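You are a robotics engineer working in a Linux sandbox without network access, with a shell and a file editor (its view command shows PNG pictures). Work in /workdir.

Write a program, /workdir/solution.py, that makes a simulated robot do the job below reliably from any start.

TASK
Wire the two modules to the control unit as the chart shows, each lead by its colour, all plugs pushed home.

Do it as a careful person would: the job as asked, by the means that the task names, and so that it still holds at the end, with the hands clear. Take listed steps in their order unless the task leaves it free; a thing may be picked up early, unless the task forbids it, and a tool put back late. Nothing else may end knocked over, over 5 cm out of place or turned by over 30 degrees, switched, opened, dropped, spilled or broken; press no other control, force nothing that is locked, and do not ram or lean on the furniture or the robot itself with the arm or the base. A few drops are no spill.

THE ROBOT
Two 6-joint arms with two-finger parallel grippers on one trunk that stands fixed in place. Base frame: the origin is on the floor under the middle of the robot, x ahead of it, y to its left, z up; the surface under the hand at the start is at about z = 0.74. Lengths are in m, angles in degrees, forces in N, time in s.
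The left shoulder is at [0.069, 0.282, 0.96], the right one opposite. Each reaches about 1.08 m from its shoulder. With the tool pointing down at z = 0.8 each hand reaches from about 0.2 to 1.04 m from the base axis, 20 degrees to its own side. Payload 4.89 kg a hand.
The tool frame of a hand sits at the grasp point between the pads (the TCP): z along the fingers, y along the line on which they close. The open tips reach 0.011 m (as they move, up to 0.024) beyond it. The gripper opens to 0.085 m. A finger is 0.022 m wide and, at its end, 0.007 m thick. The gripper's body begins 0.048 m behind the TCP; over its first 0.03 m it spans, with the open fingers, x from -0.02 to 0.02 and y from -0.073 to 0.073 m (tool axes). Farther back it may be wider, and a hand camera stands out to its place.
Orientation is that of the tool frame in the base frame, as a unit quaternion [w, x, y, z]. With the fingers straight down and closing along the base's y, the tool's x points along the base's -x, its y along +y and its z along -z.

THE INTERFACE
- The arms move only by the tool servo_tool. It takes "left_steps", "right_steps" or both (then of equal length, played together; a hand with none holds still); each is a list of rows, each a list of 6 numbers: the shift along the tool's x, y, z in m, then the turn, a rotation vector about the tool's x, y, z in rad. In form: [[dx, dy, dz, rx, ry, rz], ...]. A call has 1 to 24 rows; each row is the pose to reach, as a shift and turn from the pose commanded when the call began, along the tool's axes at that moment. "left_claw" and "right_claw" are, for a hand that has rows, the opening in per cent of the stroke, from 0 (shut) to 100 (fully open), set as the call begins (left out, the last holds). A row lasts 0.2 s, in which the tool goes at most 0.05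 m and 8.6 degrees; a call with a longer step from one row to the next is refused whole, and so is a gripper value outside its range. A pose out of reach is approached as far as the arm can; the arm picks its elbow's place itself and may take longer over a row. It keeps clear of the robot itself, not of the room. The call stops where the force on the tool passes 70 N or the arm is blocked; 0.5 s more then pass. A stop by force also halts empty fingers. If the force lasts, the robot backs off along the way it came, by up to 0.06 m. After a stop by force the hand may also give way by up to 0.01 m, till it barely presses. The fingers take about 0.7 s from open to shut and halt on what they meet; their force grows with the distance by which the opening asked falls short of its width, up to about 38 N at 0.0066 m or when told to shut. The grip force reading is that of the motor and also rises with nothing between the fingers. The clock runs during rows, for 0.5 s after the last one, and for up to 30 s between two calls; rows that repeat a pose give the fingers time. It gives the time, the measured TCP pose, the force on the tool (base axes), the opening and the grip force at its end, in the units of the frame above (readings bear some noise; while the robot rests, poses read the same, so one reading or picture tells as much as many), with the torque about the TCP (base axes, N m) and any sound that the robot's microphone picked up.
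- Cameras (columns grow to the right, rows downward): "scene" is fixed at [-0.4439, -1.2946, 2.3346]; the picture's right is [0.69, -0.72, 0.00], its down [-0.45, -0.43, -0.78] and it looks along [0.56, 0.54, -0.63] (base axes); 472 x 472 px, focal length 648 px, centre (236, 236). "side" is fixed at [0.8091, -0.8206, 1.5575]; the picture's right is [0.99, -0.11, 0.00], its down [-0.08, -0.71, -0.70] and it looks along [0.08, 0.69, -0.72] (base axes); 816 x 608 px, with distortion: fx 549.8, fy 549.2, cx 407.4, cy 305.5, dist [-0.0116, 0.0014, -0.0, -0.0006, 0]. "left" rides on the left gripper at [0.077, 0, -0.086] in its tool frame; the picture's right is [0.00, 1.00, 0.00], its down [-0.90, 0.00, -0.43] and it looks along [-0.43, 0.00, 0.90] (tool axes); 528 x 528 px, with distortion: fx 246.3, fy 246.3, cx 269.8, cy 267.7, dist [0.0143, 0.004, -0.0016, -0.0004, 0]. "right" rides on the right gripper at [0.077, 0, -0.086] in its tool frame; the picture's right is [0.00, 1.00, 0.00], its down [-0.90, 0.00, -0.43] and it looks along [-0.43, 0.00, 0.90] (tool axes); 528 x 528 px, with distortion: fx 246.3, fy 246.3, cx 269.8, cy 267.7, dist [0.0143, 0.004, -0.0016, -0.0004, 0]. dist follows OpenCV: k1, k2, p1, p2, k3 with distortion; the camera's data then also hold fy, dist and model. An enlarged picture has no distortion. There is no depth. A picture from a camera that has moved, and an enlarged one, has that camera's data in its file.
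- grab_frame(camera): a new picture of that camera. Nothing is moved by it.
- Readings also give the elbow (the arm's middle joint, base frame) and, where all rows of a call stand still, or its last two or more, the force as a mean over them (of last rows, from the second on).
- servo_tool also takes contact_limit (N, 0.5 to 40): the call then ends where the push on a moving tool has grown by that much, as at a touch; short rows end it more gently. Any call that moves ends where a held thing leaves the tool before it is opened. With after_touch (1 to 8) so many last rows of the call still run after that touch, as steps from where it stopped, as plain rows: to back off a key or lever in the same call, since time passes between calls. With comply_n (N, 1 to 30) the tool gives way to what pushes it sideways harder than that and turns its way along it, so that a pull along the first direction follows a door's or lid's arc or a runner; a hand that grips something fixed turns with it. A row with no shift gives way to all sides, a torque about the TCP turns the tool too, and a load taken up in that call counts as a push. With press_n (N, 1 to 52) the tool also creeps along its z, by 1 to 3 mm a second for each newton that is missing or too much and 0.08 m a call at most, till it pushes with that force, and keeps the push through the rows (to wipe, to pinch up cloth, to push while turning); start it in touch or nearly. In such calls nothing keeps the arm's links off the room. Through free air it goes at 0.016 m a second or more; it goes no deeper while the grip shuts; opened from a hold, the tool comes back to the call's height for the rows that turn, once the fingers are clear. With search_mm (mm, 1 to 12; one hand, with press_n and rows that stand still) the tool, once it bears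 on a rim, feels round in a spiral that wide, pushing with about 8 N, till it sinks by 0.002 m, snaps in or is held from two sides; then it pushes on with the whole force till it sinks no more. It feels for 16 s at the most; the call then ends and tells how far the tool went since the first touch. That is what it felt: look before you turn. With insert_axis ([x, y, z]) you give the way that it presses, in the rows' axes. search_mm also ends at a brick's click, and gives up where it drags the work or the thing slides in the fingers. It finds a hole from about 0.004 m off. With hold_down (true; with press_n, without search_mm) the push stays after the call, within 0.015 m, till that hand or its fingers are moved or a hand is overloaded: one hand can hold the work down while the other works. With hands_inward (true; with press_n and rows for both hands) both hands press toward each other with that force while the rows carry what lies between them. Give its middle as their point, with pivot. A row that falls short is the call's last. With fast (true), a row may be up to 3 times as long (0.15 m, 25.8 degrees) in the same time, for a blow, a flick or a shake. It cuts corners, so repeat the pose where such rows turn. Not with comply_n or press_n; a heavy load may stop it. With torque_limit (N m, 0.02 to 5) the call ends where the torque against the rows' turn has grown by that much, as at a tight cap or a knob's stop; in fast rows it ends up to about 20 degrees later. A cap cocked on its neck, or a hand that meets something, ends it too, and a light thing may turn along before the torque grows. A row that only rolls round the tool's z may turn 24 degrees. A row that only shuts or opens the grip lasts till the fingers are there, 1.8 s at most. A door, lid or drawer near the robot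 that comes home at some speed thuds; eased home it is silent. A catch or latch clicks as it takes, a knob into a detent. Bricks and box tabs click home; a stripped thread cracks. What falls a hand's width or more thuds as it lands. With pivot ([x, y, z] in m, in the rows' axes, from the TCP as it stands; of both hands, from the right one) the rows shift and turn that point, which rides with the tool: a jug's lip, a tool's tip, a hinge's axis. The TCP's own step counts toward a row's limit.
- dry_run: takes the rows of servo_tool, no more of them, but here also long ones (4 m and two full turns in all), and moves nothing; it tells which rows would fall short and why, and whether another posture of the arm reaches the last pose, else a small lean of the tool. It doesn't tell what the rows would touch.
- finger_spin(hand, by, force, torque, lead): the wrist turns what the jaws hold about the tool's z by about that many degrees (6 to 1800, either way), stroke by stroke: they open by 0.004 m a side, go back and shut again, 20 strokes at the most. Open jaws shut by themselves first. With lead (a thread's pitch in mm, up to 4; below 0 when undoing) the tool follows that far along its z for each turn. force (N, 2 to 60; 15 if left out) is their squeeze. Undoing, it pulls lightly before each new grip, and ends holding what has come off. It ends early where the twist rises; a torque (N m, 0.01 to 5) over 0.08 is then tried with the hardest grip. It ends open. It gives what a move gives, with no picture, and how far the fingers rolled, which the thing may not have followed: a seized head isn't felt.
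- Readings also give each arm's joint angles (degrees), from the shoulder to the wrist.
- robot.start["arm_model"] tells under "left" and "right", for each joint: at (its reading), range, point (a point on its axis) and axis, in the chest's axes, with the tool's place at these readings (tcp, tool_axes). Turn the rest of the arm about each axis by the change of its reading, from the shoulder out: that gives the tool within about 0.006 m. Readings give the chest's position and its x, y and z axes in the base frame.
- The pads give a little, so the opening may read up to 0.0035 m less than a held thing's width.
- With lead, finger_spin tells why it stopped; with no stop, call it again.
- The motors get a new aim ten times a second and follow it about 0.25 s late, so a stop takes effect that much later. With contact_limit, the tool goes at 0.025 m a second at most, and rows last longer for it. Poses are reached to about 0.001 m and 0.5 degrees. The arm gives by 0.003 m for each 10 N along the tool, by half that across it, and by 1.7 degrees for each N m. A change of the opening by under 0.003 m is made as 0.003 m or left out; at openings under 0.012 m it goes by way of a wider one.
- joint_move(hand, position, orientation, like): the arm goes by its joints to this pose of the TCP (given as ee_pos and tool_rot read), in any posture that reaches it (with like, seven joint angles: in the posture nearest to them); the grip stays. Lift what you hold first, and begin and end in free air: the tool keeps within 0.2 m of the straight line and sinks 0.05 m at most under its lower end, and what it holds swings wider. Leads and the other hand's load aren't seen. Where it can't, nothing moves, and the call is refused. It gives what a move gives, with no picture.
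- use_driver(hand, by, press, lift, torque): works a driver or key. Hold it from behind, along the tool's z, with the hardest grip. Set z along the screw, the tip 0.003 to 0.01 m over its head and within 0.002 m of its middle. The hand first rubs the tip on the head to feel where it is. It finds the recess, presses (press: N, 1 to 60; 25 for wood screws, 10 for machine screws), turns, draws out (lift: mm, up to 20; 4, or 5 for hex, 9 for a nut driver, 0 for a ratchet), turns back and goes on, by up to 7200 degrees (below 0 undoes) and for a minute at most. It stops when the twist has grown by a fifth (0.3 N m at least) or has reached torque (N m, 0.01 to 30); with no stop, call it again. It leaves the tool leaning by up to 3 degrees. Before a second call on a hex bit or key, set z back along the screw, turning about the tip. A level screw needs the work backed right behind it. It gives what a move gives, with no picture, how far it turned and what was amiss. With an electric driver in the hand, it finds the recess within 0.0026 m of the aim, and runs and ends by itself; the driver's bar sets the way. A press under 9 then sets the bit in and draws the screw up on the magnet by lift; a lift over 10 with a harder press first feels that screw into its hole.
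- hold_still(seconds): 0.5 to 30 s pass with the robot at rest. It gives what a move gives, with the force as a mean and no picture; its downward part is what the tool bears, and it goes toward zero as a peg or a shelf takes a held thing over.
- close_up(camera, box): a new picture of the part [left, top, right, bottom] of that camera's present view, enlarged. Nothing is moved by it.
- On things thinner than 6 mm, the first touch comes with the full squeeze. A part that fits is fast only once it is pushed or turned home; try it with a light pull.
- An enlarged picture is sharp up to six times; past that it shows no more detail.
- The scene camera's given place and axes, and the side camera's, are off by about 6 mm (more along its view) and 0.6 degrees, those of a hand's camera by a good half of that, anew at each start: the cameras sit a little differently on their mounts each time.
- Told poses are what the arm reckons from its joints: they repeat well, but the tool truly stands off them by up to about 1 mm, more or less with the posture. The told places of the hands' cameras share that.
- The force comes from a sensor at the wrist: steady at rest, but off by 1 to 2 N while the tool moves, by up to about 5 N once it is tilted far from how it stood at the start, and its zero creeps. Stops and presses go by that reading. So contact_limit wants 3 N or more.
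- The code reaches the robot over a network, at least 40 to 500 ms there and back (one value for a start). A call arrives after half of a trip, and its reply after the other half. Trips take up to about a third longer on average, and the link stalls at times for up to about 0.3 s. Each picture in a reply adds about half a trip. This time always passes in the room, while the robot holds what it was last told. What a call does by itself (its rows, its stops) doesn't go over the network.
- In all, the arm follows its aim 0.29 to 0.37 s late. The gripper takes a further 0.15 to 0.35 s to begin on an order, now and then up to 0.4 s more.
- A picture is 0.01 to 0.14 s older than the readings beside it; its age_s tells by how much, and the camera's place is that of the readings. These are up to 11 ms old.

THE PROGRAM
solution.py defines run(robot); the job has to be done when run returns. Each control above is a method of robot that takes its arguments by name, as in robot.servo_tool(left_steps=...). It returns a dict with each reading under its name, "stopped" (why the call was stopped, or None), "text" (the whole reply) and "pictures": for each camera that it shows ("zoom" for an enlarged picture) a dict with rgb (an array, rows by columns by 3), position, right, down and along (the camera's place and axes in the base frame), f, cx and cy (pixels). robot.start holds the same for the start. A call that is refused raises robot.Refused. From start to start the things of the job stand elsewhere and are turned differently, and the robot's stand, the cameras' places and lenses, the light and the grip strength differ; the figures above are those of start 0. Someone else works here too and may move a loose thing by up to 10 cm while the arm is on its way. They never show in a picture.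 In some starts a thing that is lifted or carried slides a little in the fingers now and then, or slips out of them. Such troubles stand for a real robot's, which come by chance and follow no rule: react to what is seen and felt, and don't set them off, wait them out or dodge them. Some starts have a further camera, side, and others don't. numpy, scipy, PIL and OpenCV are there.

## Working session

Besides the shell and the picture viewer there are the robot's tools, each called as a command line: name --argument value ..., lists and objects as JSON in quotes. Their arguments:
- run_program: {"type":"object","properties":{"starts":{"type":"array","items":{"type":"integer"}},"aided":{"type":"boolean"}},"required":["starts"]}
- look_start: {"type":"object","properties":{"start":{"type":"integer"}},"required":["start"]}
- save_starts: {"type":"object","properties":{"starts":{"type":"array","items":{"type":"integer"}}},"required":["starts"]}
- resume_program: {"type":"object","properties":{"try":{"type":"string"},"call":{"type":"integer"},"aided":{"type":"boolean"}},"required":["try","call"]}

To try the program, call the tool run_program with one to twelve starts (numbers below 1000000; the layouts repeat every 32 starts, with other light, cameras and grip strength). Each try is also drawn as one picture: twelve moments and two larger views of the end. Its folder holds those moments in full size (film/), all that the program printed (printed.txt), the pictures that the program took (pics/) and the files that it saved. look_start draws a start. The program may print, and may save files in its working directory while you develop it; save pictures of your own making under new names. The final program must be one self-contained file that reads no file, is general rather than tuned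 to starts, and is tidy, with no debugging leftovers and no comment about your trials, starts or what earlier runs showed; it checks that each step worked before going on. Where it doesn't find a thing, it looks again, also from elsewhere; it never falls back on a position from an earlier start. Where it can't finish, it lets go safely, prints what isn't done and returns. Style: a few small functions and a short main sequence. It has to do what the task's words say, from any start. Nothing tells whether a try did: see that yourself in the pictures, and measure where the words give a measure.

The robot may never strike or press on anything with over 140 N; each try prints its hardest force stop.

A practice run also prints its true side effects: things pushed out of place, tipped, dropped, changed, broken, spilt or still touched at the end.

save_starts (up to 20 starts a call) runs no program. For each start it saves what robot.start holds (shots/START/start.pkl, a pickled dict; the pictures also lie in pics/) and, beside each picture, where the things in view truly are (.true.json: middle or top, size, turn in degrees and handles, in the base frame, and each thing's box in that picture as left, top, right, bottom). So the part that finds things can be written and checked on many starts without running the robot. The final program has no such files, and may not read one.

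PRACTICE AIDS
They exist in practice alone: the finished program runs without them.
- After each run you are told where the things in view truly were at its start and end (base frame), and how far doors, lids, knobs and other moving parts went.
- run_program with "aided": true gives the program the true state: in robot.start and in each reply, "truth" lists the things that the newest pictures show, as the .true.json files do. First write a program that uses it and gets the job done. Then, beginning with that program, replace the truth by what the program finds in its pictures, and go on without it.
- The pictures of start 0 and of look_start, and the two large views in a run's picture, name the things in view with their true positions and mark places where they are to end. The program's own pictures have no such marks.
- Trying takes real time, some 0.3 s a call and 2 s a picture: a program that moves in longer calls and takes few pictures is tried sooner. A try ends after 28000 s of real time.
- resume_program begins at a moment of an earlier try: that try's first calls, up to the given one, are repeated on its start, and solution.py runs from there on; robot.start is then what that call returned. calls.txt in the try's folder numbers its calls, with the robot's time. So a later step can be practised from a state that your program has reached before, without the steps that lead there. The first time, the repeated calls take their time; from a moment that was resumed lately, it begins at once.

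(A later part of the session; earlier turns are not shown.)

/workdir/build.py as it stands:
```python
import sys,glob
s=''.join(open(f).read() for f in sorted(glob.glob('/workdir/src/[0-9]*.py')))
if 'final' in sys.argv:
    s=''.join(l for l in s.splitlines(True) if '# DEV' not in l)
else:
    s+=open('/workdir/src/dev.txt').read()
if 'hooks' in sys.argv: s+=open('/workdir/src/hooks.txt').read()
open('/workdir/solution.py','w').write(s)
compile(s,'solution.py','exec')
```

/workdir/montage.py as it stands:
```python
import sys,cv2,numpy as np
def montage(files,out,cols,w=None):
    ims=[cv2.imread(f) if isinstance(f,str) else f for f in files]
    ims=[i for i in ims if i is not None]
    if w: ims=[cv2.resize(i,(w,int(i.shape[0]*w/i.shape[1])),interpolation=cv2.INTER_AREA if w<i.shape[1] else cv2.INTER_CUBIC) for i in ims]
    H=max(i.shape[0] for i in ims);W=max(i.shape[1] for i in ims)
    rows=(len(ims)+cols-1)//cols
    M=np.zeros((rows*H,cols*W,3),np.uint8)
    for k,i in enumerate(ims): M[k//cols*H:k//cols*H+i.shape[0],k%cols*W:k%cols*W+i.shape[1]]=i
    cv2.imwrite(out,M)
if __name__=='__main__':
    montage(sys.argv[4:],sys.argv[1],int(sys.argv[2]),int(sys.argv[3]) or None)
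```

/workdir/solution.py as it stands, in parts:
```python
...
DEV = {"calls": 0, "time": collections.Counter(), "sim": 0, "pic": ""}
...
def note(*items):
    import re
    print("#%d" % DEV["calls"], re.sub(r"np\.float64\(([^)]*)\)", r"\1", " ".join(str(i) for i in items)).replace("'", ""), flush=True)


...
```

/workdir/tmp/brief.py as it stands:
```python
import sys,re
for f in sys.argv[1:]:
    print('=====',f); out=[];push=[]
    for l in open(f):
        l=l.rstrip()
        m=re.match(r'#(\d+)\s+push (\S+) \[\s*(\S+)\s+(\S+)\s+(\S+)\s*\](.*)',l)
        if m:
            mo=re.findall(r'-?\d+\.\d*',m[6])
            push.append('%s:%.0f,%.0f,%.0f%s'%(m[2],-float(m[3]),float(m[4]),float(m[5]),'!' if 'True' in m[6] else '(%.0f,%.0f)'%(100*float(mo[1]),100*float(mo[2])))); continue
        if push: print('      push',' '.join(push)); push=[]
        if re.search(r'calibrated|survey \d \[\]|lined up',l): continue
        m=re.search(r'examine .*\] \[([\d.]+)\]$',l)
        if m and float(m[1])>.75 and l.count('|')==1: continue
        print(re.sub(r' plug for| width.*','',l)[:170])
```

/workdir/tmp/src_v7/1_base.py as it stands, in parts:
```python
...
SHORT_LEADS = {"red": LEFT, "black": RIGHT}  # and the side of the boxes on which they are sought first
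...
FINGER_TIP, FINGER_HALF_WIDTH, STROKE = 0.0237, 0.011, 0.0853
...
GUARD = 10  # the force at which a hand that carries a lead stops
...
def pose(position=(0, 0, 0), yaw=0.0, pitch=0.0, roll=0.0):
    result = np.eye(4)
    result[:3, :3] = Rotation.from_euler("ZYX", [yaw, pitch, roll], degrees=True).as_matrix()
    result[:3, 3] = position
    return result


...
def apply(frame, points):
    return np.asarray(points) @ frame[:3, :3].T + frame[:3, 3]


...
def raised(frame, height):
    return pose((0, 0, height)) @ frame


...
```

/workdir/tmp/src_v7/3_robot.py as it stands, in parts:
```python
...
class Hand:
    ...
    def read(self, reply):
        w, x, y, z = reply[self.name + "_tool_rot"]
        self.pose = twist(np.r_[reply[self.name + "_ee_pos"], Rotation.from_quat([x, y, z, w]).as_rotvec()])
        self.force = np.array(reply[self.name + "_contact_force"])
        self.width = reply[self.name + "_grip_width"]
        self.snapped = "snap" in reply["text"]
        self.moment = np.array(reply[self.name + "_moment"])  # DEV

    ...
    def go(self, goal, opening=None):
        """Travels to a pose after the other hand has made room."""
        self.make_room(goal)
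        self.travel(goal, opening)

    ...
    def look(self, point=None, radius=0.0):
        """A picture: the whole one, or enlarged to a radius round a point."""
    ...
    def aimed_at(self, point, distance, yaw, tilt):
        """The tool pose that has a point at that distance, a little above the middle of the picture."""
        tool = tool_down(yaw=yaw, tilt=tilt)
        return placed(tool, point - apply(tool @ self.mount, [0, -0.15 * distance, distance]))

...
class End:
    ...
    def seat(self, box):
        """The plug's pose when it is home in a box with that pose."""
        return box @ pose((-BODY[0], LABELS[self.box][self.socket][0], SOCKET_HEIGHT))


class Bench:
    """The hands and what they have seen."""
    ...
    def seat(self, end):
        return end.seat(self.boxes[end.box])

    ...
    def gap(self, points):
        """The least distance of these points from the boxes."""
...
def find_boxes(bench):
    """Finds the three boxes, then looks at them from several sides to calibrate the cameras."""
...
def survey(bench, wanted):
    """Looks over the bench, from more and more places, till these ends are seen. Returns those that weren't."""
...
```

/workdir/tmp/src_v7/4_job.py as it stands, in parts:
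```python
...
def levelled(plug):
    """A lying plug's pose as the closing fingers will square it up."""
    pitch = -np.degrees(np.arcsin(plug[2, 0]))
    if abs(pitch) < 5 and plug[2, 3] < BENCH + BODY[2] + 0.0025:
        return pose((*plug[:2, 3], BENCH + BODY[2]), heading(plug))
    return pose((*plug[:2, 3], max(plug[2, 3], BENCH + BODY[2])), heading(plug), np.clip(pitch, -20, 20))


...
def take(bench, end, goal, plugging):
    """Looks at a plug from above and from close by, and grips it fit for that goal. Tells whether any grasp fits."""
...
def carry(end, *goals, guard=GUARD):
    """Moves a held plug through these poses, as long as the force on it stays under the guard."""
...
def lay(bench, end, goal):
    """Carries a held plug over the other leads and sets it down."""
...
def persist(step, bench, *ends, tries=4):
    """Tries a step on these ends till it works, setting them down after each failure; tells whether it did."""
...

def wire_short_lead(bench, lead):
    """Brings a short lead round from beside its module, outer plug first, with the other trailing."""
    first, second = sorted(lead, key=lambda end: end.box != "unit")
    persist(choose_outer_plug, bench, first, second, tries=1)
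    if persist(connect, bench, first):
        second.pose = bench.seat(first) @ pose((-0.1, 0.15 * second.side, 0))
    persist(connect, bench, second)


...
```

View /workdir/tmp/m.png

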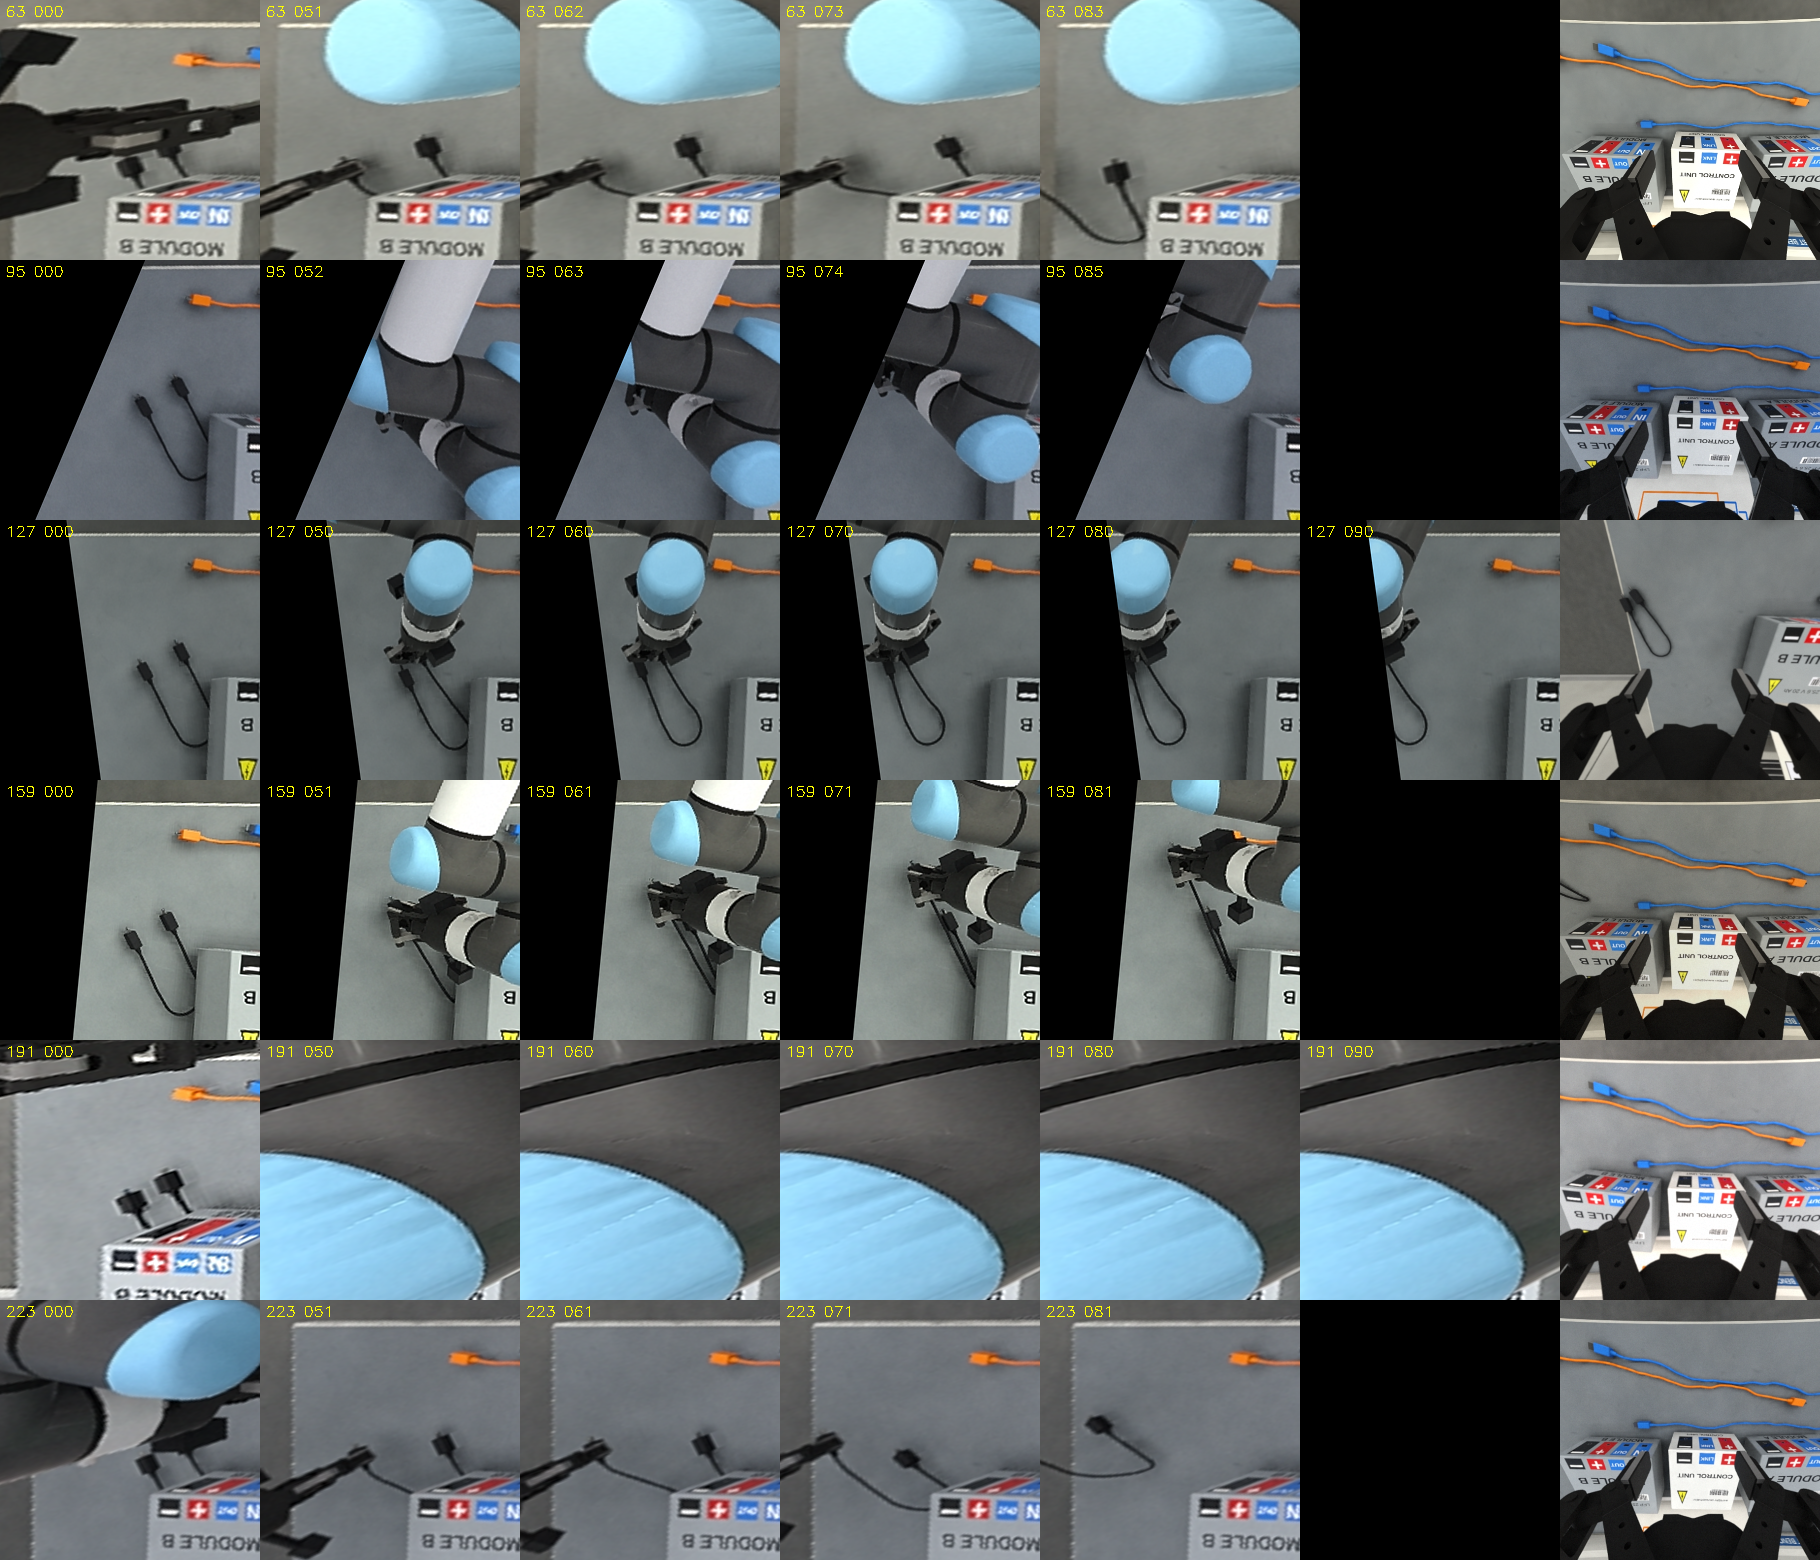

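```bash
cd /workdir && python3 - <<'E'
p='src/4_job.py'; s=open(p).read()
s=s.replace('''def wire_short_lead(bench, lead):
    """Brings a short lead round from beside its module, outer plug first, with the other trailing."""
    first, second = sorted(lead, key=lambda end: end.box != "unit")
    persist(choose_outer_plug, bench, first, second, tries=1)
''','''def free_lead(bench, outer, inner):
    """Draws a short lead out if it runs under its module, in a way that opens its bow."""
    note("free_lead", round(bench.gap(apply(inner.pose, [(-0.13, 0, 0)])), 3))  # DEV
    if bench.gap(apply(inner.pose, [(-0.13, 0, 0)])) > 0.01:
        return
    if VARIANT == "inner":
        goal = levelled(inner.pose) @ pose((0.07, 0, 0))
        if take(bench, inner, goal, False):
            carry(inner, raised(inner.held, 0.01), raised(goal, 0.01), guard=2 * GUARD)
            lay(bench, inner, goal)
    else:
        side = SHORT_LEADS[outer.colour]
        goal = pose((-0.05, 0.06 * side, 0)) @ levelled(outer.pose)
        if take(bench, outer, goal, False):
            carry(outer, raised(outer.held, 0.01), pose((0, 0.07 * side, 0.04)) @ goal, guard=2 * GUARD)
            lay(bench, outer, goal)
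    survey(bench, [outer, inner])


def wire_short_lead(bench, lead):
    """Brings a short lead round from beside its module, outer plug first, with the other trailing."""
    first, second = sorted(lead, key=lambda end: end.box != "unit")
    persist(choose_outer_plug, bench, first, second, tries=1)
    persist(free_lead, bench, first, second, tries=2)
''')
open(p,'w').write(s)
E
cat > src/hooks.txt <<'E'


# ---- short leads only (development only)
VARIANT = "inner"


def real_run(robot):
    bench = Bench(robot)
    find_boxes(bench)
    persist(clear_front, bench)
    for lead in bench.leads[:2]:
        persist(choose_outer_plug, bench, *lead, tries=1)
        if min(bench.gap(apply(e.pose, [(-0.13, 0, 0)])) for e in lead) < 0.012:
            wire_short_lead(bench, lead)
            hand = bench.hands[SHORT_LEADS[lead[0].colour]]
            hand.go(hand.aimed_at(bench.seat(lead[0])[:3, 3] + [-0.08, -0.08, 0], 0.32, 0, 0), STROKE)
            hand.look()
            note("survey end")
    print([e.home for e in bench.ends[:4]])
E
python3 build.py hooks
```

```text
(no output)
```

run_program --starts '[2,7,20,29,30,31]' --aided true

```text
start 2: the program ran to its end; ended at 473 s after 233 calls; force stops 0; side effects: none; picture: runs/024_start2/film.png
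truly, at the start (base frame, m): red lead middle [0.989, 0.462, 0.744]; red plug middle [0.919, 0.535, 0.748], turned 63.0 degrees; red plug middle [0.888, 0.472, 0.748], turned 63.0 degrees; blue lead middle [0.764, 0.189, 0.744]; blue plug middle [0.76, 0.475, 0.748], turned 2.0 degrees; blue plug middle [0.779, -0.097, 0.748], turned -171.0 degrees; black lead middle [1.034, -0.4, 0.744]; black plug middle [0.97, -0.32, 0.748], turned 59.0 degrees; black plug middle [0.934, -0.38, 0.748], turned 59.0 degrees; blue lead middle [0.664, 0.102, 0.743]; blue plug middle [0.68, 0.388, 0.748], turned -3.0 degrees; blue plug middle [0.649, -0.184, 0.748], turned 177.0 degrees; orange lead middle [0.772, 0.012, 0.743]; orange plug middle [0.816, 0.294, 0.748], turned -8.0 degrees; orange plug middle [0.729, -0.27, 0.748], turned 171.0 degrees; first string module middle [0.957, 0.321, 0.787], turned -86.0 degrees
truly, at the end (base frame, m): red lead middle [0.771, 0.233, 0.76]; red plug middle [0.855, 0.149, 0.783], turned -91.0 degrees; red plug middle [0.752, 0.33, 0.75], turned -35.0 degrees; blue lead middle [0.746, 0.19, 0.743]; blue plug middle [0.76, 0.475, 0.748], turned 2.0 degrees; blue plug middle [0.68, -0.087, 0.748], turned 163.0 degrees; black lead middle [1.034, -0.4, 0.744]; black plug middle [0.97, -0.32, 0.748], turned 59.0 degrees; black plug middle [0.934, -0.38, 0.748], turned 59.0 degrees; blue lead middle [0.664, 0.102, 0.743]; blue plug middle [0.679, 0.388, 0.748], turned -4.0 degrees; blue plug middle [0.649, -0.184, 0.748], turned 177.0 degrees; orange lead middle [0.716, 0.016, 0.744]; orange plug middle [0.652, 0.292, 0.748], turned 19.0 degrees; orange plug middle [0.731, -0.265, 0.748], turned 174.0 degrees; first string module middle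 [0.924, 0.34, 0.786], turned -68.0 degrees
box A isn't where it was
box A isn't where it was
box A isn't where it was
box A isn't where it was
[False, True, False, False] #233 real time 03:36:04 582 {servo_tool: 505, grab_frame: 17, close_up: 22}

start 7: the program ran to its end; ended at 406 s after 189 calls; force stops 2, the hardest at 70 N; side effects: none; picture: runs/024_start7/film.png
truly, at the start (base frame, m): red lead middle [0.887, 0.407, 0.744]; red plug middle [0.802, 0.462, 0.748], turned 77.0 degrees; red plug middle [0.786, 0.394, 0.748], turned 77.0 degrees; blue lead middle [0.747, -0.075, 0.743]; blue plug middle [0.796, 0.207, 0.748], turned -10.0 degrees; blue plug middle [0.696, -0.357, 0.748], turned 170.0 degrees; black lead middle [0.963, -0.356, 0.744]; black plug middle [0.861, -0.36, 0.748], turned 113.0 degrees; black plug middle [0.888, -0.425, 0.748], turned 113.0 degrees; blue lead middle [0.679, 0.122, 0.744]; blue plug middle [0.657, 0.408, 0.748], turned 4.0 degrees; blue plug middle [0.72, -0.16, 0.748], turned -166.0 degrees; orange lead middle [0.699, 0.039, 0.743]; orange plug middle [0.734, 0.32, 0.748], turned -7.0 degrees; orange plug middle [0.665, -0.242, 0.748], turned 177.0 degrees
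truly, at the end (base frame, m): red lead middle [0.887, 0.407, 0.744]; red plug middle [0.802, 0.462, 0.748], turned 77.0 degrees; red plug middle [0.786, 0.394, 0.748], turned 77.0 degrees; blue lead middle [0.713, -0.075, 0.745]; blue plug middle [0.685, 0.208, 0.748], turned 13.0 degrees; blue plug middle [0.696, -0.36, 0.748], turned 172.0 degrees; black lead middle [0.752, -0.12, 0.755]; black plug middle [0.835, -0.137, 0.748], turned -67.0 degrees; black plug middle [0.842, -0.051, 0.784], turned -94.0 degrees; blue lead middle [0.676, 0.103, 0.744]; blue plug middle [0.658, 0.389, 0.748], turned 5.0 degrees; blue plug middle [0.683, -0.183, 0.748], turned 179.0 degrees; orange lead middle [0.699, 0.039, 0.743]; orange plug middle [0.734, 0.32, 0.748], turned -7.0 degrees; orange plug middle [0.665, -0.242, 0.748], turned 177.0 degrees; second string module middle [0.936, -0.236, 0.786], turned -108.0 degrees
the right hand was caught on its way
the right hand was caught on its way
no hand could get at the black plug for B -
the fingers didn't close squarely on the black plug for B -
the right hand was caught on its way
[False, False, True, False] #189 real time 03:36:18 417 {servo_tool: 347, grab_frame: 19, close_up: 18}

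start 20: the program ran to its end; ended at 374 s after 202 calls; force stops 0; side effects: none; picture: runs/024_start20/film.png
truly, at the start (base frame, m): red lead middle [0.944, 0.48, 0.744]; red plug middle [0.847, 0.451, 0.748], turned 127.0 degrees; red plug middle [0.888, 0.395, 0.748], turned 127.0 degrees; blue lead middle [0.759, 0.095, 0.743]; blue plug middle [0.739, 0.381, 0.748], turned 4.0 degrees; blue plug middle [0.778, -0.191, 0.748], turned -176.0 degrees; black lead middle [0.963, -0.368, 0.744]; black plug middle [0.861, -0.374, 0.748], turned 114.0 degrees; black plug middle [0.889, -0.438, 0.748], turned 114.0 degrees; blue lead middle [0.817, 0.007, 0.743]; blue plug middle [0.817, 0.293, 0.748], turned 0.0 degrees; blue plug middle [0.818, -0.28, 0.748], turned -180.0 degrees; orange lead middle [0.704, 0.051, 0.743]; orange plug middle [0.689, 0.335, 0.748], turned 3.0 degrees; orange plug middle [0.721, -0.234, 0.748], turned -177.0 degrees; first string module middle [0.954, 0.222, 0.786], turned -89.0 degrees
truly, at the end (base frame, m): red lead middle [0.944, 0.48, 0.744]; red plug middle [0.847, 0.451, 0.748], turned 127.0 degrees; red plug middle [0.888, 0.395, 0.748], turned 127.0 degrees; blue lead middle [0.728, 0.095, 0.744]; blue plug middle [0.739, 0.379, 0.748], turned 4.0 degrees; blue plug middle [0.662, -0.182, 0.748], turned 162.0 degrees; black lead middle [0.741, -0.138, 0.773]; black plug middle [0.797, -0.258, 0.784], turned -113.0 degrees; black plug middle [0.844, -0.049, 0.783], turned -86.0 degrees; blue lead middle [0.758, 0.0, 0.744]; blue plug middle [0.728, 0.283, 0.748], turned 6.0 degrees; blue plug middle [0.728, -0.279, 0.748], turned 164.0 degrees; orange lead middle [0.695, 0.05, 0.743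]; orange plug middle [0.689, 0.333, 0.748], turned 4.0 degrees; orange plug middle [0.691, -0.234, 0.748], turned 179.0 degrees; second string module middle [0.929, -0.24, 0.786], turned -112.0 degrees
the fingers didn't close squarely on the black plug for B -
[False, False, True, True] #202 real time 03:36:03 418 {servo_tool: 346, grab_frame: 16, close_up: 18}

start 29: the program ran to its end; ended at 315 s after 169 calls; force stops 0; side effects: none; picture: runs/024_start29/film.png
truly, at the start (base frame, m): red lead middle [0.968, 0.462, 0.744]; red plug middle [0.87, 0.488, 0.748], turned 95.0 degrees; blue lead middle [0.765, 0.083, 0.744]; blue plug middle [0.745, 0.364, 0.748], turned -2.0 degrees; blue plug middle [0.786, -0.198, 0.748], turned 173.0 degrees; black lead middle [0.896, -0.363, 0.744]; black plug middle [0.798, -0.391, 0.748], turned 126.0 degrees; black plug middle [0.839, -0.447, 0.748], turned 126.0 degrees; blue lead middle [0.691, 0.122, 0.743]; blue plug middle [0.675, 0.408, 0.748], turned 3.0 degrees; blue plug middle [0.708, -0.164, 0.748], turned -177.0 degrees; orange lead middle [0.747, -0.04, 0.743]; orange plug middle [0.729, 0.243, 0.748], turned 12.0 degrees; orange plug middle [0.785, -0.32, 0.748], turned -164.0 degrees
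truly, at the end (base frame, m): red lead middle [0.968, 0.462, 0.744]; red plug middle [0.87, 0.488, 0.748], turned 95.0 degrees; red plug middle [0.876, 0.419, 0.748], turned 95.0 degrees; blue lead middle [0.726, 0.029, 0.743]; blue plug middle [0.744, 0.314, 0.748], turned -4.0 degrees; blue plug middle [0.696, -0.254, 0.748], turned 167.0 degrees; black lead middle [0.768, -0.174, 0.773]; black plug middle [0.828, -0.291, 0.783], turned -86.0 degrees; black plug middle [0.851, -0.058, 0.783], turned -87.0 degrees; blue lead middle [0.685, 0.121, 0.743]; blue plug middle [0.675, 0.407, 0.748], turned 3.0 degrees; blue plug middle [0.684, -0.165, 0.748], turned -180.0 degrees; orange lead middle [0.746, -0.035, 0.744]; orange plug middle [0.729, 0.247, 0.748], turned 10.0 degrees; orange plug middle [0.733, -0.317, 0.748], turned 178.0 degrees; second string module middle [0.938, -0.217, 0.786], turned -86.0 degrees
[False, False, True, True] #169 real time 03:36:03 353 {servo_tool: 296, grab_frame: 12, close_up: 16}

start 30: the program ran to its end; ended at 329 s after 179 calls; force stops 0; side effects: none; picture: runs/024_start30/film.png
truly, at the start (base frame, m): red lead middle [0.983, 0.462, 0.744]; red plug middle [0.883, 0.445, 0.748], turned 119.0 degrees; red plug middle [0.918, 0.384, 0.748], turned 119.0 degrees; blue lead middle [0.799, 0.116, 0.743]; blue plug middle [0.777, 0.402, 0.748], turned 4.0 degrees; blue plug middle [0.82, -0.17, 0.748], turned -176.0 degrees; black lead middle [0.901, -0.352, 0.744]; black plug middle [0.799, -0.357, 0.748], turned 113.0 degrees; black plug middle [0.826, -0.421, 0.748], turned 113.0 degrees; blue lead middle [0.661, -0.018, 0.743]; blue plug middle [0.678, 0.268, 0.748], turned -3.0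 degrees; blue plug middle [0.644, -0.304, 0.748], turned 177.0 degrees; orange lead middle [0.733, -0.121, 0.743]; orange plug middle [0.73, 0.164, 0.748], turned 1.0 degrees; orange plug middle [0.737, -0.406, 0.748], turned -179.0 degrees; first string module middle [0.914, 0.208, 0.786], turned -92.0 degrees
truly, at the end (base frame, m): red lead middle [0.983, 0.462, 0.744]; red plug middle [0.883, 0.445, 0.748], turned 119.0 degrees; red plug middle [0.918, 0.384, 0.748], turned 119.0 degrees; blue lead middle [0.758, 0.115, 0.744]; blue plug middle [0.777, 0.399, 0.748], turned 3.0 degrees; blue plug middle [0.685, -0.159, 0.748], turned 160.0 degrees; black lead middle [0.77, -0.161, 0.775]; black plug middle [0.835, -0.276, 0.784], turned -90.0 degrees; black plug middle [0.855, -0.051, 0.783], turned -90.0 degrees; blue lead middle [0.661, -0.018, 0.743]; blue plug middle [0.678, 0.268, 0.748], turned -3.0 degrees; blue plug middle [0.644, -0.304, 0.748], turned 177.0 degrees; orange lead middle [0.698, -0.067, 0.744]; orange plug middle [0.645, 0.213, 0.748], turned 13.0 degrees; orange plug middle [0.735, -0.348, 0.748], turned -177.0 degrees; second string module middle [0.95, -0.208, 0.786], turned -89.0 degrees
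the right arm fell short of its goal
[False, False, True, True] #179 real time 03:36:16 397 {servo_tool: 336, grab_frame: 14, close_up: 20}

start 31: the program ran to its end; ended at 300 s after 152 calls; force stops 0; side effects: none; picture: runs/024_start31/film.png
truly, at the start (base frame, m): red lead middle [1.004, 0.441, 0.744]; red plug middle [0.903, 0.441, 0.748], turned 110.0 degrees; red plug middle [0.926, 0.375, 0.748], turned 110.0 degrees; blue lead middle [0.82, 0.124, 0.743]; blue plug middle [0.824, 0.41, 0.748], turned -1.0 degrees; blue plug middle [0.814, -0.163, 0.748], turned 179.0 degrees; black lead middle [0.907, -0.361, 0.744]; black plug middle [0.806, -0.374, 0.748], turned 117.0 degrees; black plug middle [0.838, -0.436, 0.748], turned 118.0 degrees; blue lead middle [0.706, 0.065, 0.743]; blue plug middle [0.744, 0.349, 0.748], turned -7.0 degrees; blue plug middle [0.65, -0.216, 0.748], turned 165.0 degrees; orange lead middle [0.706, -0.059, 0.743]; orange plug middle [0.756, 0.222, 0.748], turned -10.0 degrees; orange plug middle [0.659, -0.339, 0.748], turned 170.0 degrees; second string module middle [0.955, -0.228, 0.787], turned -93.0 degrees
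truly, at the end (base frame, m): red lead middle [1.004, 0.441, 0.744]; red plug middle [0.903, 0.441, 0.748], turned 110.0 degrees; red plug middle [0.926, 0.375, 0.748], turned 110.0 degrees; blue lead middle [0.769, 0.131, 0.746]; blue plug middle [0.824, 0.408, 0.748], turned -1.0 degrees; blue plug middle [0.645, -0.123, 0.748], turned 148.0 degrees; black lead middle [0.753, -0.165, 0.774]; black plug middle [0.825, -0.285, 0.783], turned -97.0 degrees; black plug middle [0.831, -0.053, 0.783], turned -89.0 degrees; blue lead middle [0.706, 0.065, 0.743]; blue plug middle [0.744, 0.349, 0.748], turned -7.0 degrees; blue plug middle [0.65, -0.216, 0.748], turned 165.0 degrees; orange lead middle [0.691, -0.052, 0.744]; orange plug middle [0.696, 0.232, 0.748], turned 0.0 degrees; orange plug middle [0.659, -0.334, 0.748], turned 169.0 degrees; first string module middle [0.949, 0.221, 0.786], turned -88.0 degrees
[False, False, True, True] #152 real time 03:36:02 329 {servo_tool: 274, grab_frame: 13, close_up: 16}
```

```bash
cd /workdir && for r in 024_start2 024_start7 024_start20; do python3 tmp/brief.py runs/$r/log.txt | awk '/=====/{print} /== free_lead/{on=1} on{print}' | cut -c1-170 | head -34; done
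```

```text
===== runs/024_start2/log.txt
#71 == free_lead red unit + 0
#71 free_lead 0.0
#77   gripped left 0.0168 off [0.0 0.2 0.4|-0 -0 -0] [-0.3 -0.7 -0.7] yaw 180 tilt 28 tips 1.1
#86 == connect red unit + 0
#88 make_ready red unit + [843.6 574.3 748.0|151 0 0] turn 209
#94   gripped left 0.0171 off [0.3 0.3 0.2|-0 0 0] [0.7 0.2 0.4] yaw 180 tilt 15 tips 1.3
#94   lay red unit + [766.8 527.8 748.0|-80 0 0] cost 0.011
#108   gripped left 0.0168 off [0.3 0.4 0.5|0 0 -0] [0.5 0.4 0.6] yaw 0 tilt 15 tips 6.4
#111   box unit [-0.3 0.1 0.8|0 0 0] 0.55
#114   hold [2.5 1.7 -1.4|-0 0 -0] 0.72 true <-0.4 0.6 1.1 tilt 85>
      push 5.1:4,1,0(-14,-2) 3.7:8,2,-1(-23,-5) 2.3:13,3,0(-19,-9) 0.4:18,3,0(-21,-7) 0.3:25,4,2(-25,-10) -0.4:32,2,4(-15,-3) -2.4:36,0,3(-29,-0) -2.6:44,2,3(-48,-5) -3.3
#128   box unit [0.9 -0.5 1.0|0 0 0] 0.67
#128   is_home red unit + [-1.3 0.1 -0.2|-1 1 1] 0.95 true <-1.1 -1.0 0.8 tilt 87>
#131   gripped left 0.0171 off [-0.1 -0.8 0.2|0 -0 -0] [-0.3 -1.2 -0.3] yaw 0 tilt 15 tips 36.4
      push 1.3:4,1,1(-3,-2) 1.2:13,-0,3(0,3) -0.5:19,1,3!
#139   box unit [0.0 0.0 0.8|0 0 0] 0.64
#139   is_home red unit + [0.5 0.1 -0.1|-1 1 -0] 0.97 true <-0.1 -1.0 1.0 tilt 87>
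#139 == connect red A + 0
#142 make_ready red A + [704.9 174.7 748.0|-144 0 0] turn 216
#148   gripped left 0.0171 off [-0.9 0.2 0.2|-0 -0 0] [ 0.2 -0.5  0. ] yaw 180 tilt 15 tips 7.0
#148   lay red A + [711.8 214.7 748.0|45 0 0] cost 0.041
#163   gripped left 0.0171 off [-0.0 0.0 -0.2|0 0 0] [-0.6  0.7  1.9] yaw 0 tilt 15 tips 1.7
#165   box A [-5.2 -2.0 -0.8|1 0 0] 0.05
#166   search_box A [802.2 274.8 739.5|-23 0 0] 0.06
box A isn't where it was
#172 == connect red A + 1
#177   examine red A + [770.5 311.2 748.6|76 -1 -5] [0.74]
#179   examine red A + [769.7 311.8 748.2|77 -3 2] [0.48] [769.4 309.5 750.8|75 1 81] 0.65 <1.9 -1.9 0.9 tilt 90>
#181   gripped left 0.0171 off [0.8 -0.3 -0.7|0 0 -0] [ 0.1 -0.2  1. ] yaw 0 tilt 15 tips 5.1
#183   box A [-4.8 -2.2 -1.2|1 0 0] 0.06
#184   search_box A [803.4 276.0 737.9|-23 0 0] 0.05
box A isn't where it was
#188    STOP left stopped in row 2 (left hand): the force on the tool changed  [ 0.2 -0.9 -0.1]
===== runs/024_start7/log.txt
#71 == free_lead black unit - 0
#71 free_lead 0.0
#77   gripped right 0.0172 off [-0.4 -0.1 0.4|-0 0 -0] [-0.5  0.6  0.1] yaw 180 tilt 15 tips 1.1
#86 == connect black unit - 0
#88 make_ready black unit - [839.0 -460.3 748.0|-152 0 0] turn 208
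#94   gripped right 0.0168 off [-0.6 1.0 -0.1|-0 0 -0] [-0.7  0.3  0.6] yaw 180 tilt 15 tips 1.8
#94   lay black unit - [778.6 -440.4 748.0|80 0 0] cost 0.023
#107    STOP right stopped in row 4 (right hand): the force on the tool changed [ 0.3 -1.1  1.2]
#109   gripped right 0.0172 off [-3.1 -0.1 -8.9|0 -0 0] [ 0.7 -0.4  0.1] yaw 0 tilt 15 tips 10.7
#111   box unit [0.9 0.5 0.5|0 0 0] 0.61
#114   hold [0.2 -0.2 0.5|-0 0 -0] 0.61 [0.4 -0.2 1.0|-0 4 0] 0.81 true <0.1 -0.0 1.1 tilt 86>
      push 6.4:6,-1,1(-2,-3) 5.3:10,0,2(3,-2) 4.2:15,-1,3(1,-3) 0.3:15,-1,1!
#126   box unit [0.2 0.1 0.4|-0 0 0] 0.67
#126   is_home black unit - [0.3 0.4 -0.8|-0 0 0] 0.53 true <-0.6 -0.2 0.4 tilt 90>
#126 == connect black B - 0
#135   gripped right 0.0172 off [0.1 0.5 -0.7|-0 -0 -0] [-3.9  0.1  0. ] yaw 0 tilt 25 tips 2.1
#136    STOP right stopped in row 2 (right hand): the force on the tool changed [-5.6 -1.3 -4.6]
#136    CAUGHT right [-5.6 -1.3 -4.6] 1 17
#138    STOP right stopped in row 2 (right hand): the force on the tool changed [-6.1 -0.9 -1.5]
#138    CAUGHT right [-6.1 -0.9 -1.5] 1 31
the right hand was caught on its way
#140    STOP right stopped in row 2 (right hand): the force on the tool changed [-6.4 -1.2 -2. ]
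#140    CAUGHT right [-6.4 -1.2 -2. ] 1 5
the right hand was caught on its way
#143 == connect black B - 1
#146 make_ready black B - [822.1 -49.8 748.0|70 0 0] turn 290
#151   pinched 0.0036 [-0.3 0.1 -0.4|-0 -0 -0]
#154   draw_out black B - [805.5 -96.9 740.0|70 0 0] [-0.031 -0.084] [ 0.791 -0.134]
no hand could get at the black B -
#157 == connect black B - 2
#161   examine black B - [835.0 -136.7 746.4|22 1 0] [0.58] [835.5 -136.3 745.4|23 -1 1] 0.68 <-0.7 -0.3 2.6 tilt 90>
#163   examine black B - [835.5 -136.4 752.0|22 0 1] [0.47]
#164    STOP right stopped in row 1 (right hand): the force on the tool changed [-3.5  1.8  1.3]
===== runs/024_start20/log.txt
#102 == free_lead black unit - 0
#102 free_lead 0.0
#108   gripped right 0.0172 off [-0.2 0.5 0.3|0 -0 -0] [ 0.7 -0.3 -0.3] yaw 180 tilt 15 tips 1.2
#117 == connect black unit - 0
#119 make_ready black unit - [830.9 -476.5 748.0|-150 0 0] turn 210
#125   gripped right 0.0168 off [0.6 -0.2 0.5|0 -0 -0] [ 0.7 -0.3 -0.3] yaw 180 tilt 15 tips 0.8
#125   lay black unit - [752.8 -436.2 748.0|80 0 0] cost 0.028
#139   gripped right 0.0168 off [0.5 0.0 -0.6|-0 0 -0] [ 0.7 -0.6  0.4] yaw 0 tilt 15 tips 2.0
#141   box unit [0.6 0.3 0.9|-0 0 0] 0.56
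#144   hold [-0.1 -0.8 0.7|0 -0 0] 0.69 true <-0.4 0.1 0.1 tilt 90>
      push 5.6:7,-3,3(4,5) 4.5:13,-4,4(-2,3) 1.2:13,-2,4(5,4) -0.5:16,-3,3!
#156   box unit [0.6 -0.2 1.0|0 0 0] 0.67
#156   is_home black unit - [0.4 0.2 -0.4|-0 1 0] 0.62 true <-0.3 -0.1 -0.2 tilt 89>
#156 == connect black B - 0
#163   examine black B - [763.2 -212.2 747.7|-57 -1 -1] [0.26] [760.3 -211.4 750.1|-57 -1 49] 0.82 <-0.5 1.4 1.3 tilt 90>
#165   examine black B - [764.1 -213.6 747.9|-57 -1 0] [0.25] [760.5 -211.6 750.8|-56 -1 49] 0.79 <-0.8 0.9 0.8 tilt 90>
#167   gripped right 0.0232 off [-0.3 -0.1 0.5|-0 -0 0] [-0.2  0.1 -0.3] yaw 0 tilt 15 tips 6.6
the fingers didn't close squarely on the black B -
#170    STOP right stopped in row 1 (right hand): the force on the tool changed [-0.2  0.2 -0.1]
#173 == connect black B - 1
#182   gripped right 0.0168 off [0.4 0.6 0.3|0 -0 -0] [-0.2  0.1 -0.2] yaw 0 tilt 15 tips 1.0
#184   box B [-2.1 0.9 -1.1|2 0 0] 0.02
#188   hold [0.3 0.0 0.1|-0 0 0] 0.72 true <-0.1 0.1 0.6 tilt 89>
      push 6.3:5,4,2(6,-3) 4.5:10,4,2(-3,-2) 3.9:16,6,4(-1,-3) 3.1:20,6,3(1,0) -1.5:16,6,1!
#199   box B [1.1 0.0 0.7|-0 0 0] 0.55
#199   is_home black B - [0.3 0.3 -0.3|-0 0 -0] 0.55 true <-0.4 0.4 1.1 tilt 88>
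#202 survey end
[False, False, True, True]
#202 real time 03:36:03 418 {servo_tool: 346, grab_frame: 16, close_up: 18}
```

```bash
cd /workdir && python3 - <<'E'
import glob,cv2,re
from montage import montage
ims=[]
for s in (2,7,20,29,30,31):
    run=f'runs/024_start{s}'
    k0=[int(l[1:].split()[0]) for l in open(run+'/log.txt') if '== free_lead' in l][0]
    ks=[int(l[1:].split()[0]) for l in open(run+'/log.txt') if ' survey ' in l]
    ks=[k for k in ks if k>=k0]; ks=ks[:5]+ks[-1:]
    row=[]
    for k in ks:
        im=cv2.imread('%s/calls/%03d.jpg'%(run,k))
        if im is None: continue
        im=cv2.resize(im[0:440,44:484],(290,290),interpolation=cv2.INTER_AREA); cv2.putText(im,f'{s} #{k}',(5,16),0,0.5,(0,255,255),1); row.append(im)
    ims+=row+[0*row[0]]*(6-len(row))
montage(ims,'tmp/m.png',6,290)
E
```

```text
(no output)
```

View /workdir/tmp/m.png

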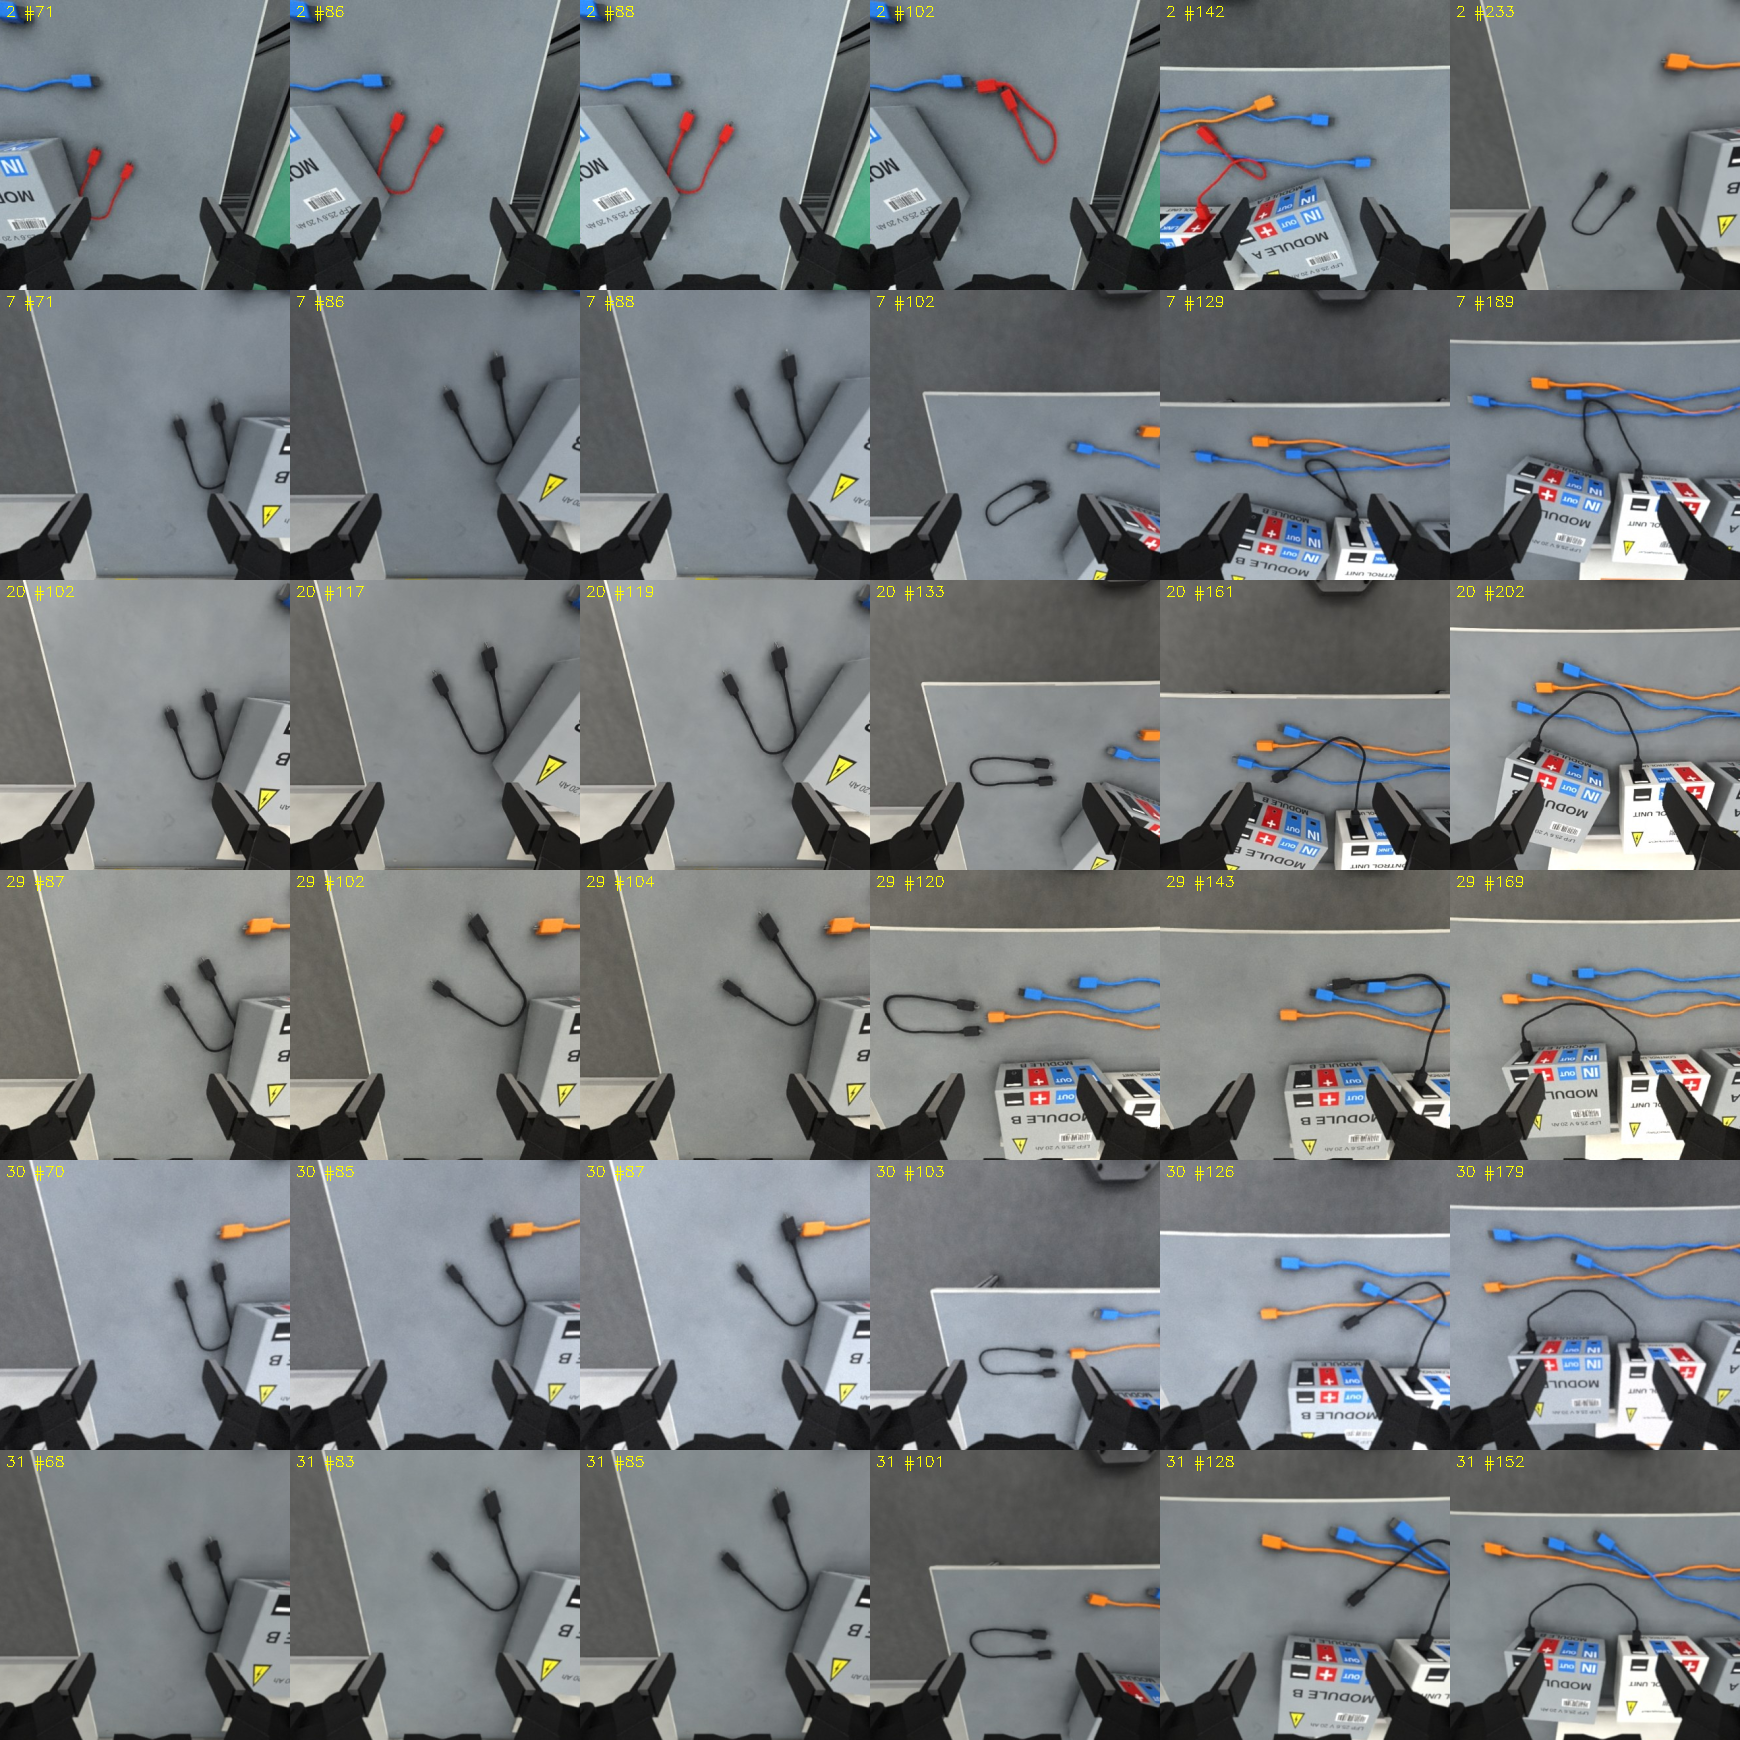

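```bash
cd /workdir && sed -i 's/^VARIANT = "inner"/VARIANT = "outer"/' src/hooks.txt && python3 build.py hooks && cat > tmp/pinned.py <<'E'
import glob,cv2,re,sys;sys.path.insert(0,'/workdir')
from montage import montage
ims=[]
for run in sys.argv[1:]:
    s=run.split('start')[1]
    k0=[int(l[1:].split()[0]) for l in open(run+'/log.txt') if re.search('== free_lead|free_lead 0.00? ',l)][0]
    ks=[int(l[1:].split()[0]) for l in open(run+'/log.txt') if ' survey ' in l]
    ks=[k for k in ks if k>=k0]; ks=ks[:2]+ks[3:5]+ks[-1:]
    row=[]
    for k in ks:
        im=cv2.imread('%s/calls/%03d.jpg'%(run,k))
        if im is None: continue
        im=cv2.resize(im[0:440,44:484],(250,250),interpolation=cv2.INTER_AREA); cv2.putText(im,f'{s} #{k}',(5,16),0,0.5,(0,255,255),1); row.append(im)
    ims+=row+[0*row[0]]*(5-len(row))
montage(ims,'tmp/m.png',5,250)
E
```

```text
(no output)
```

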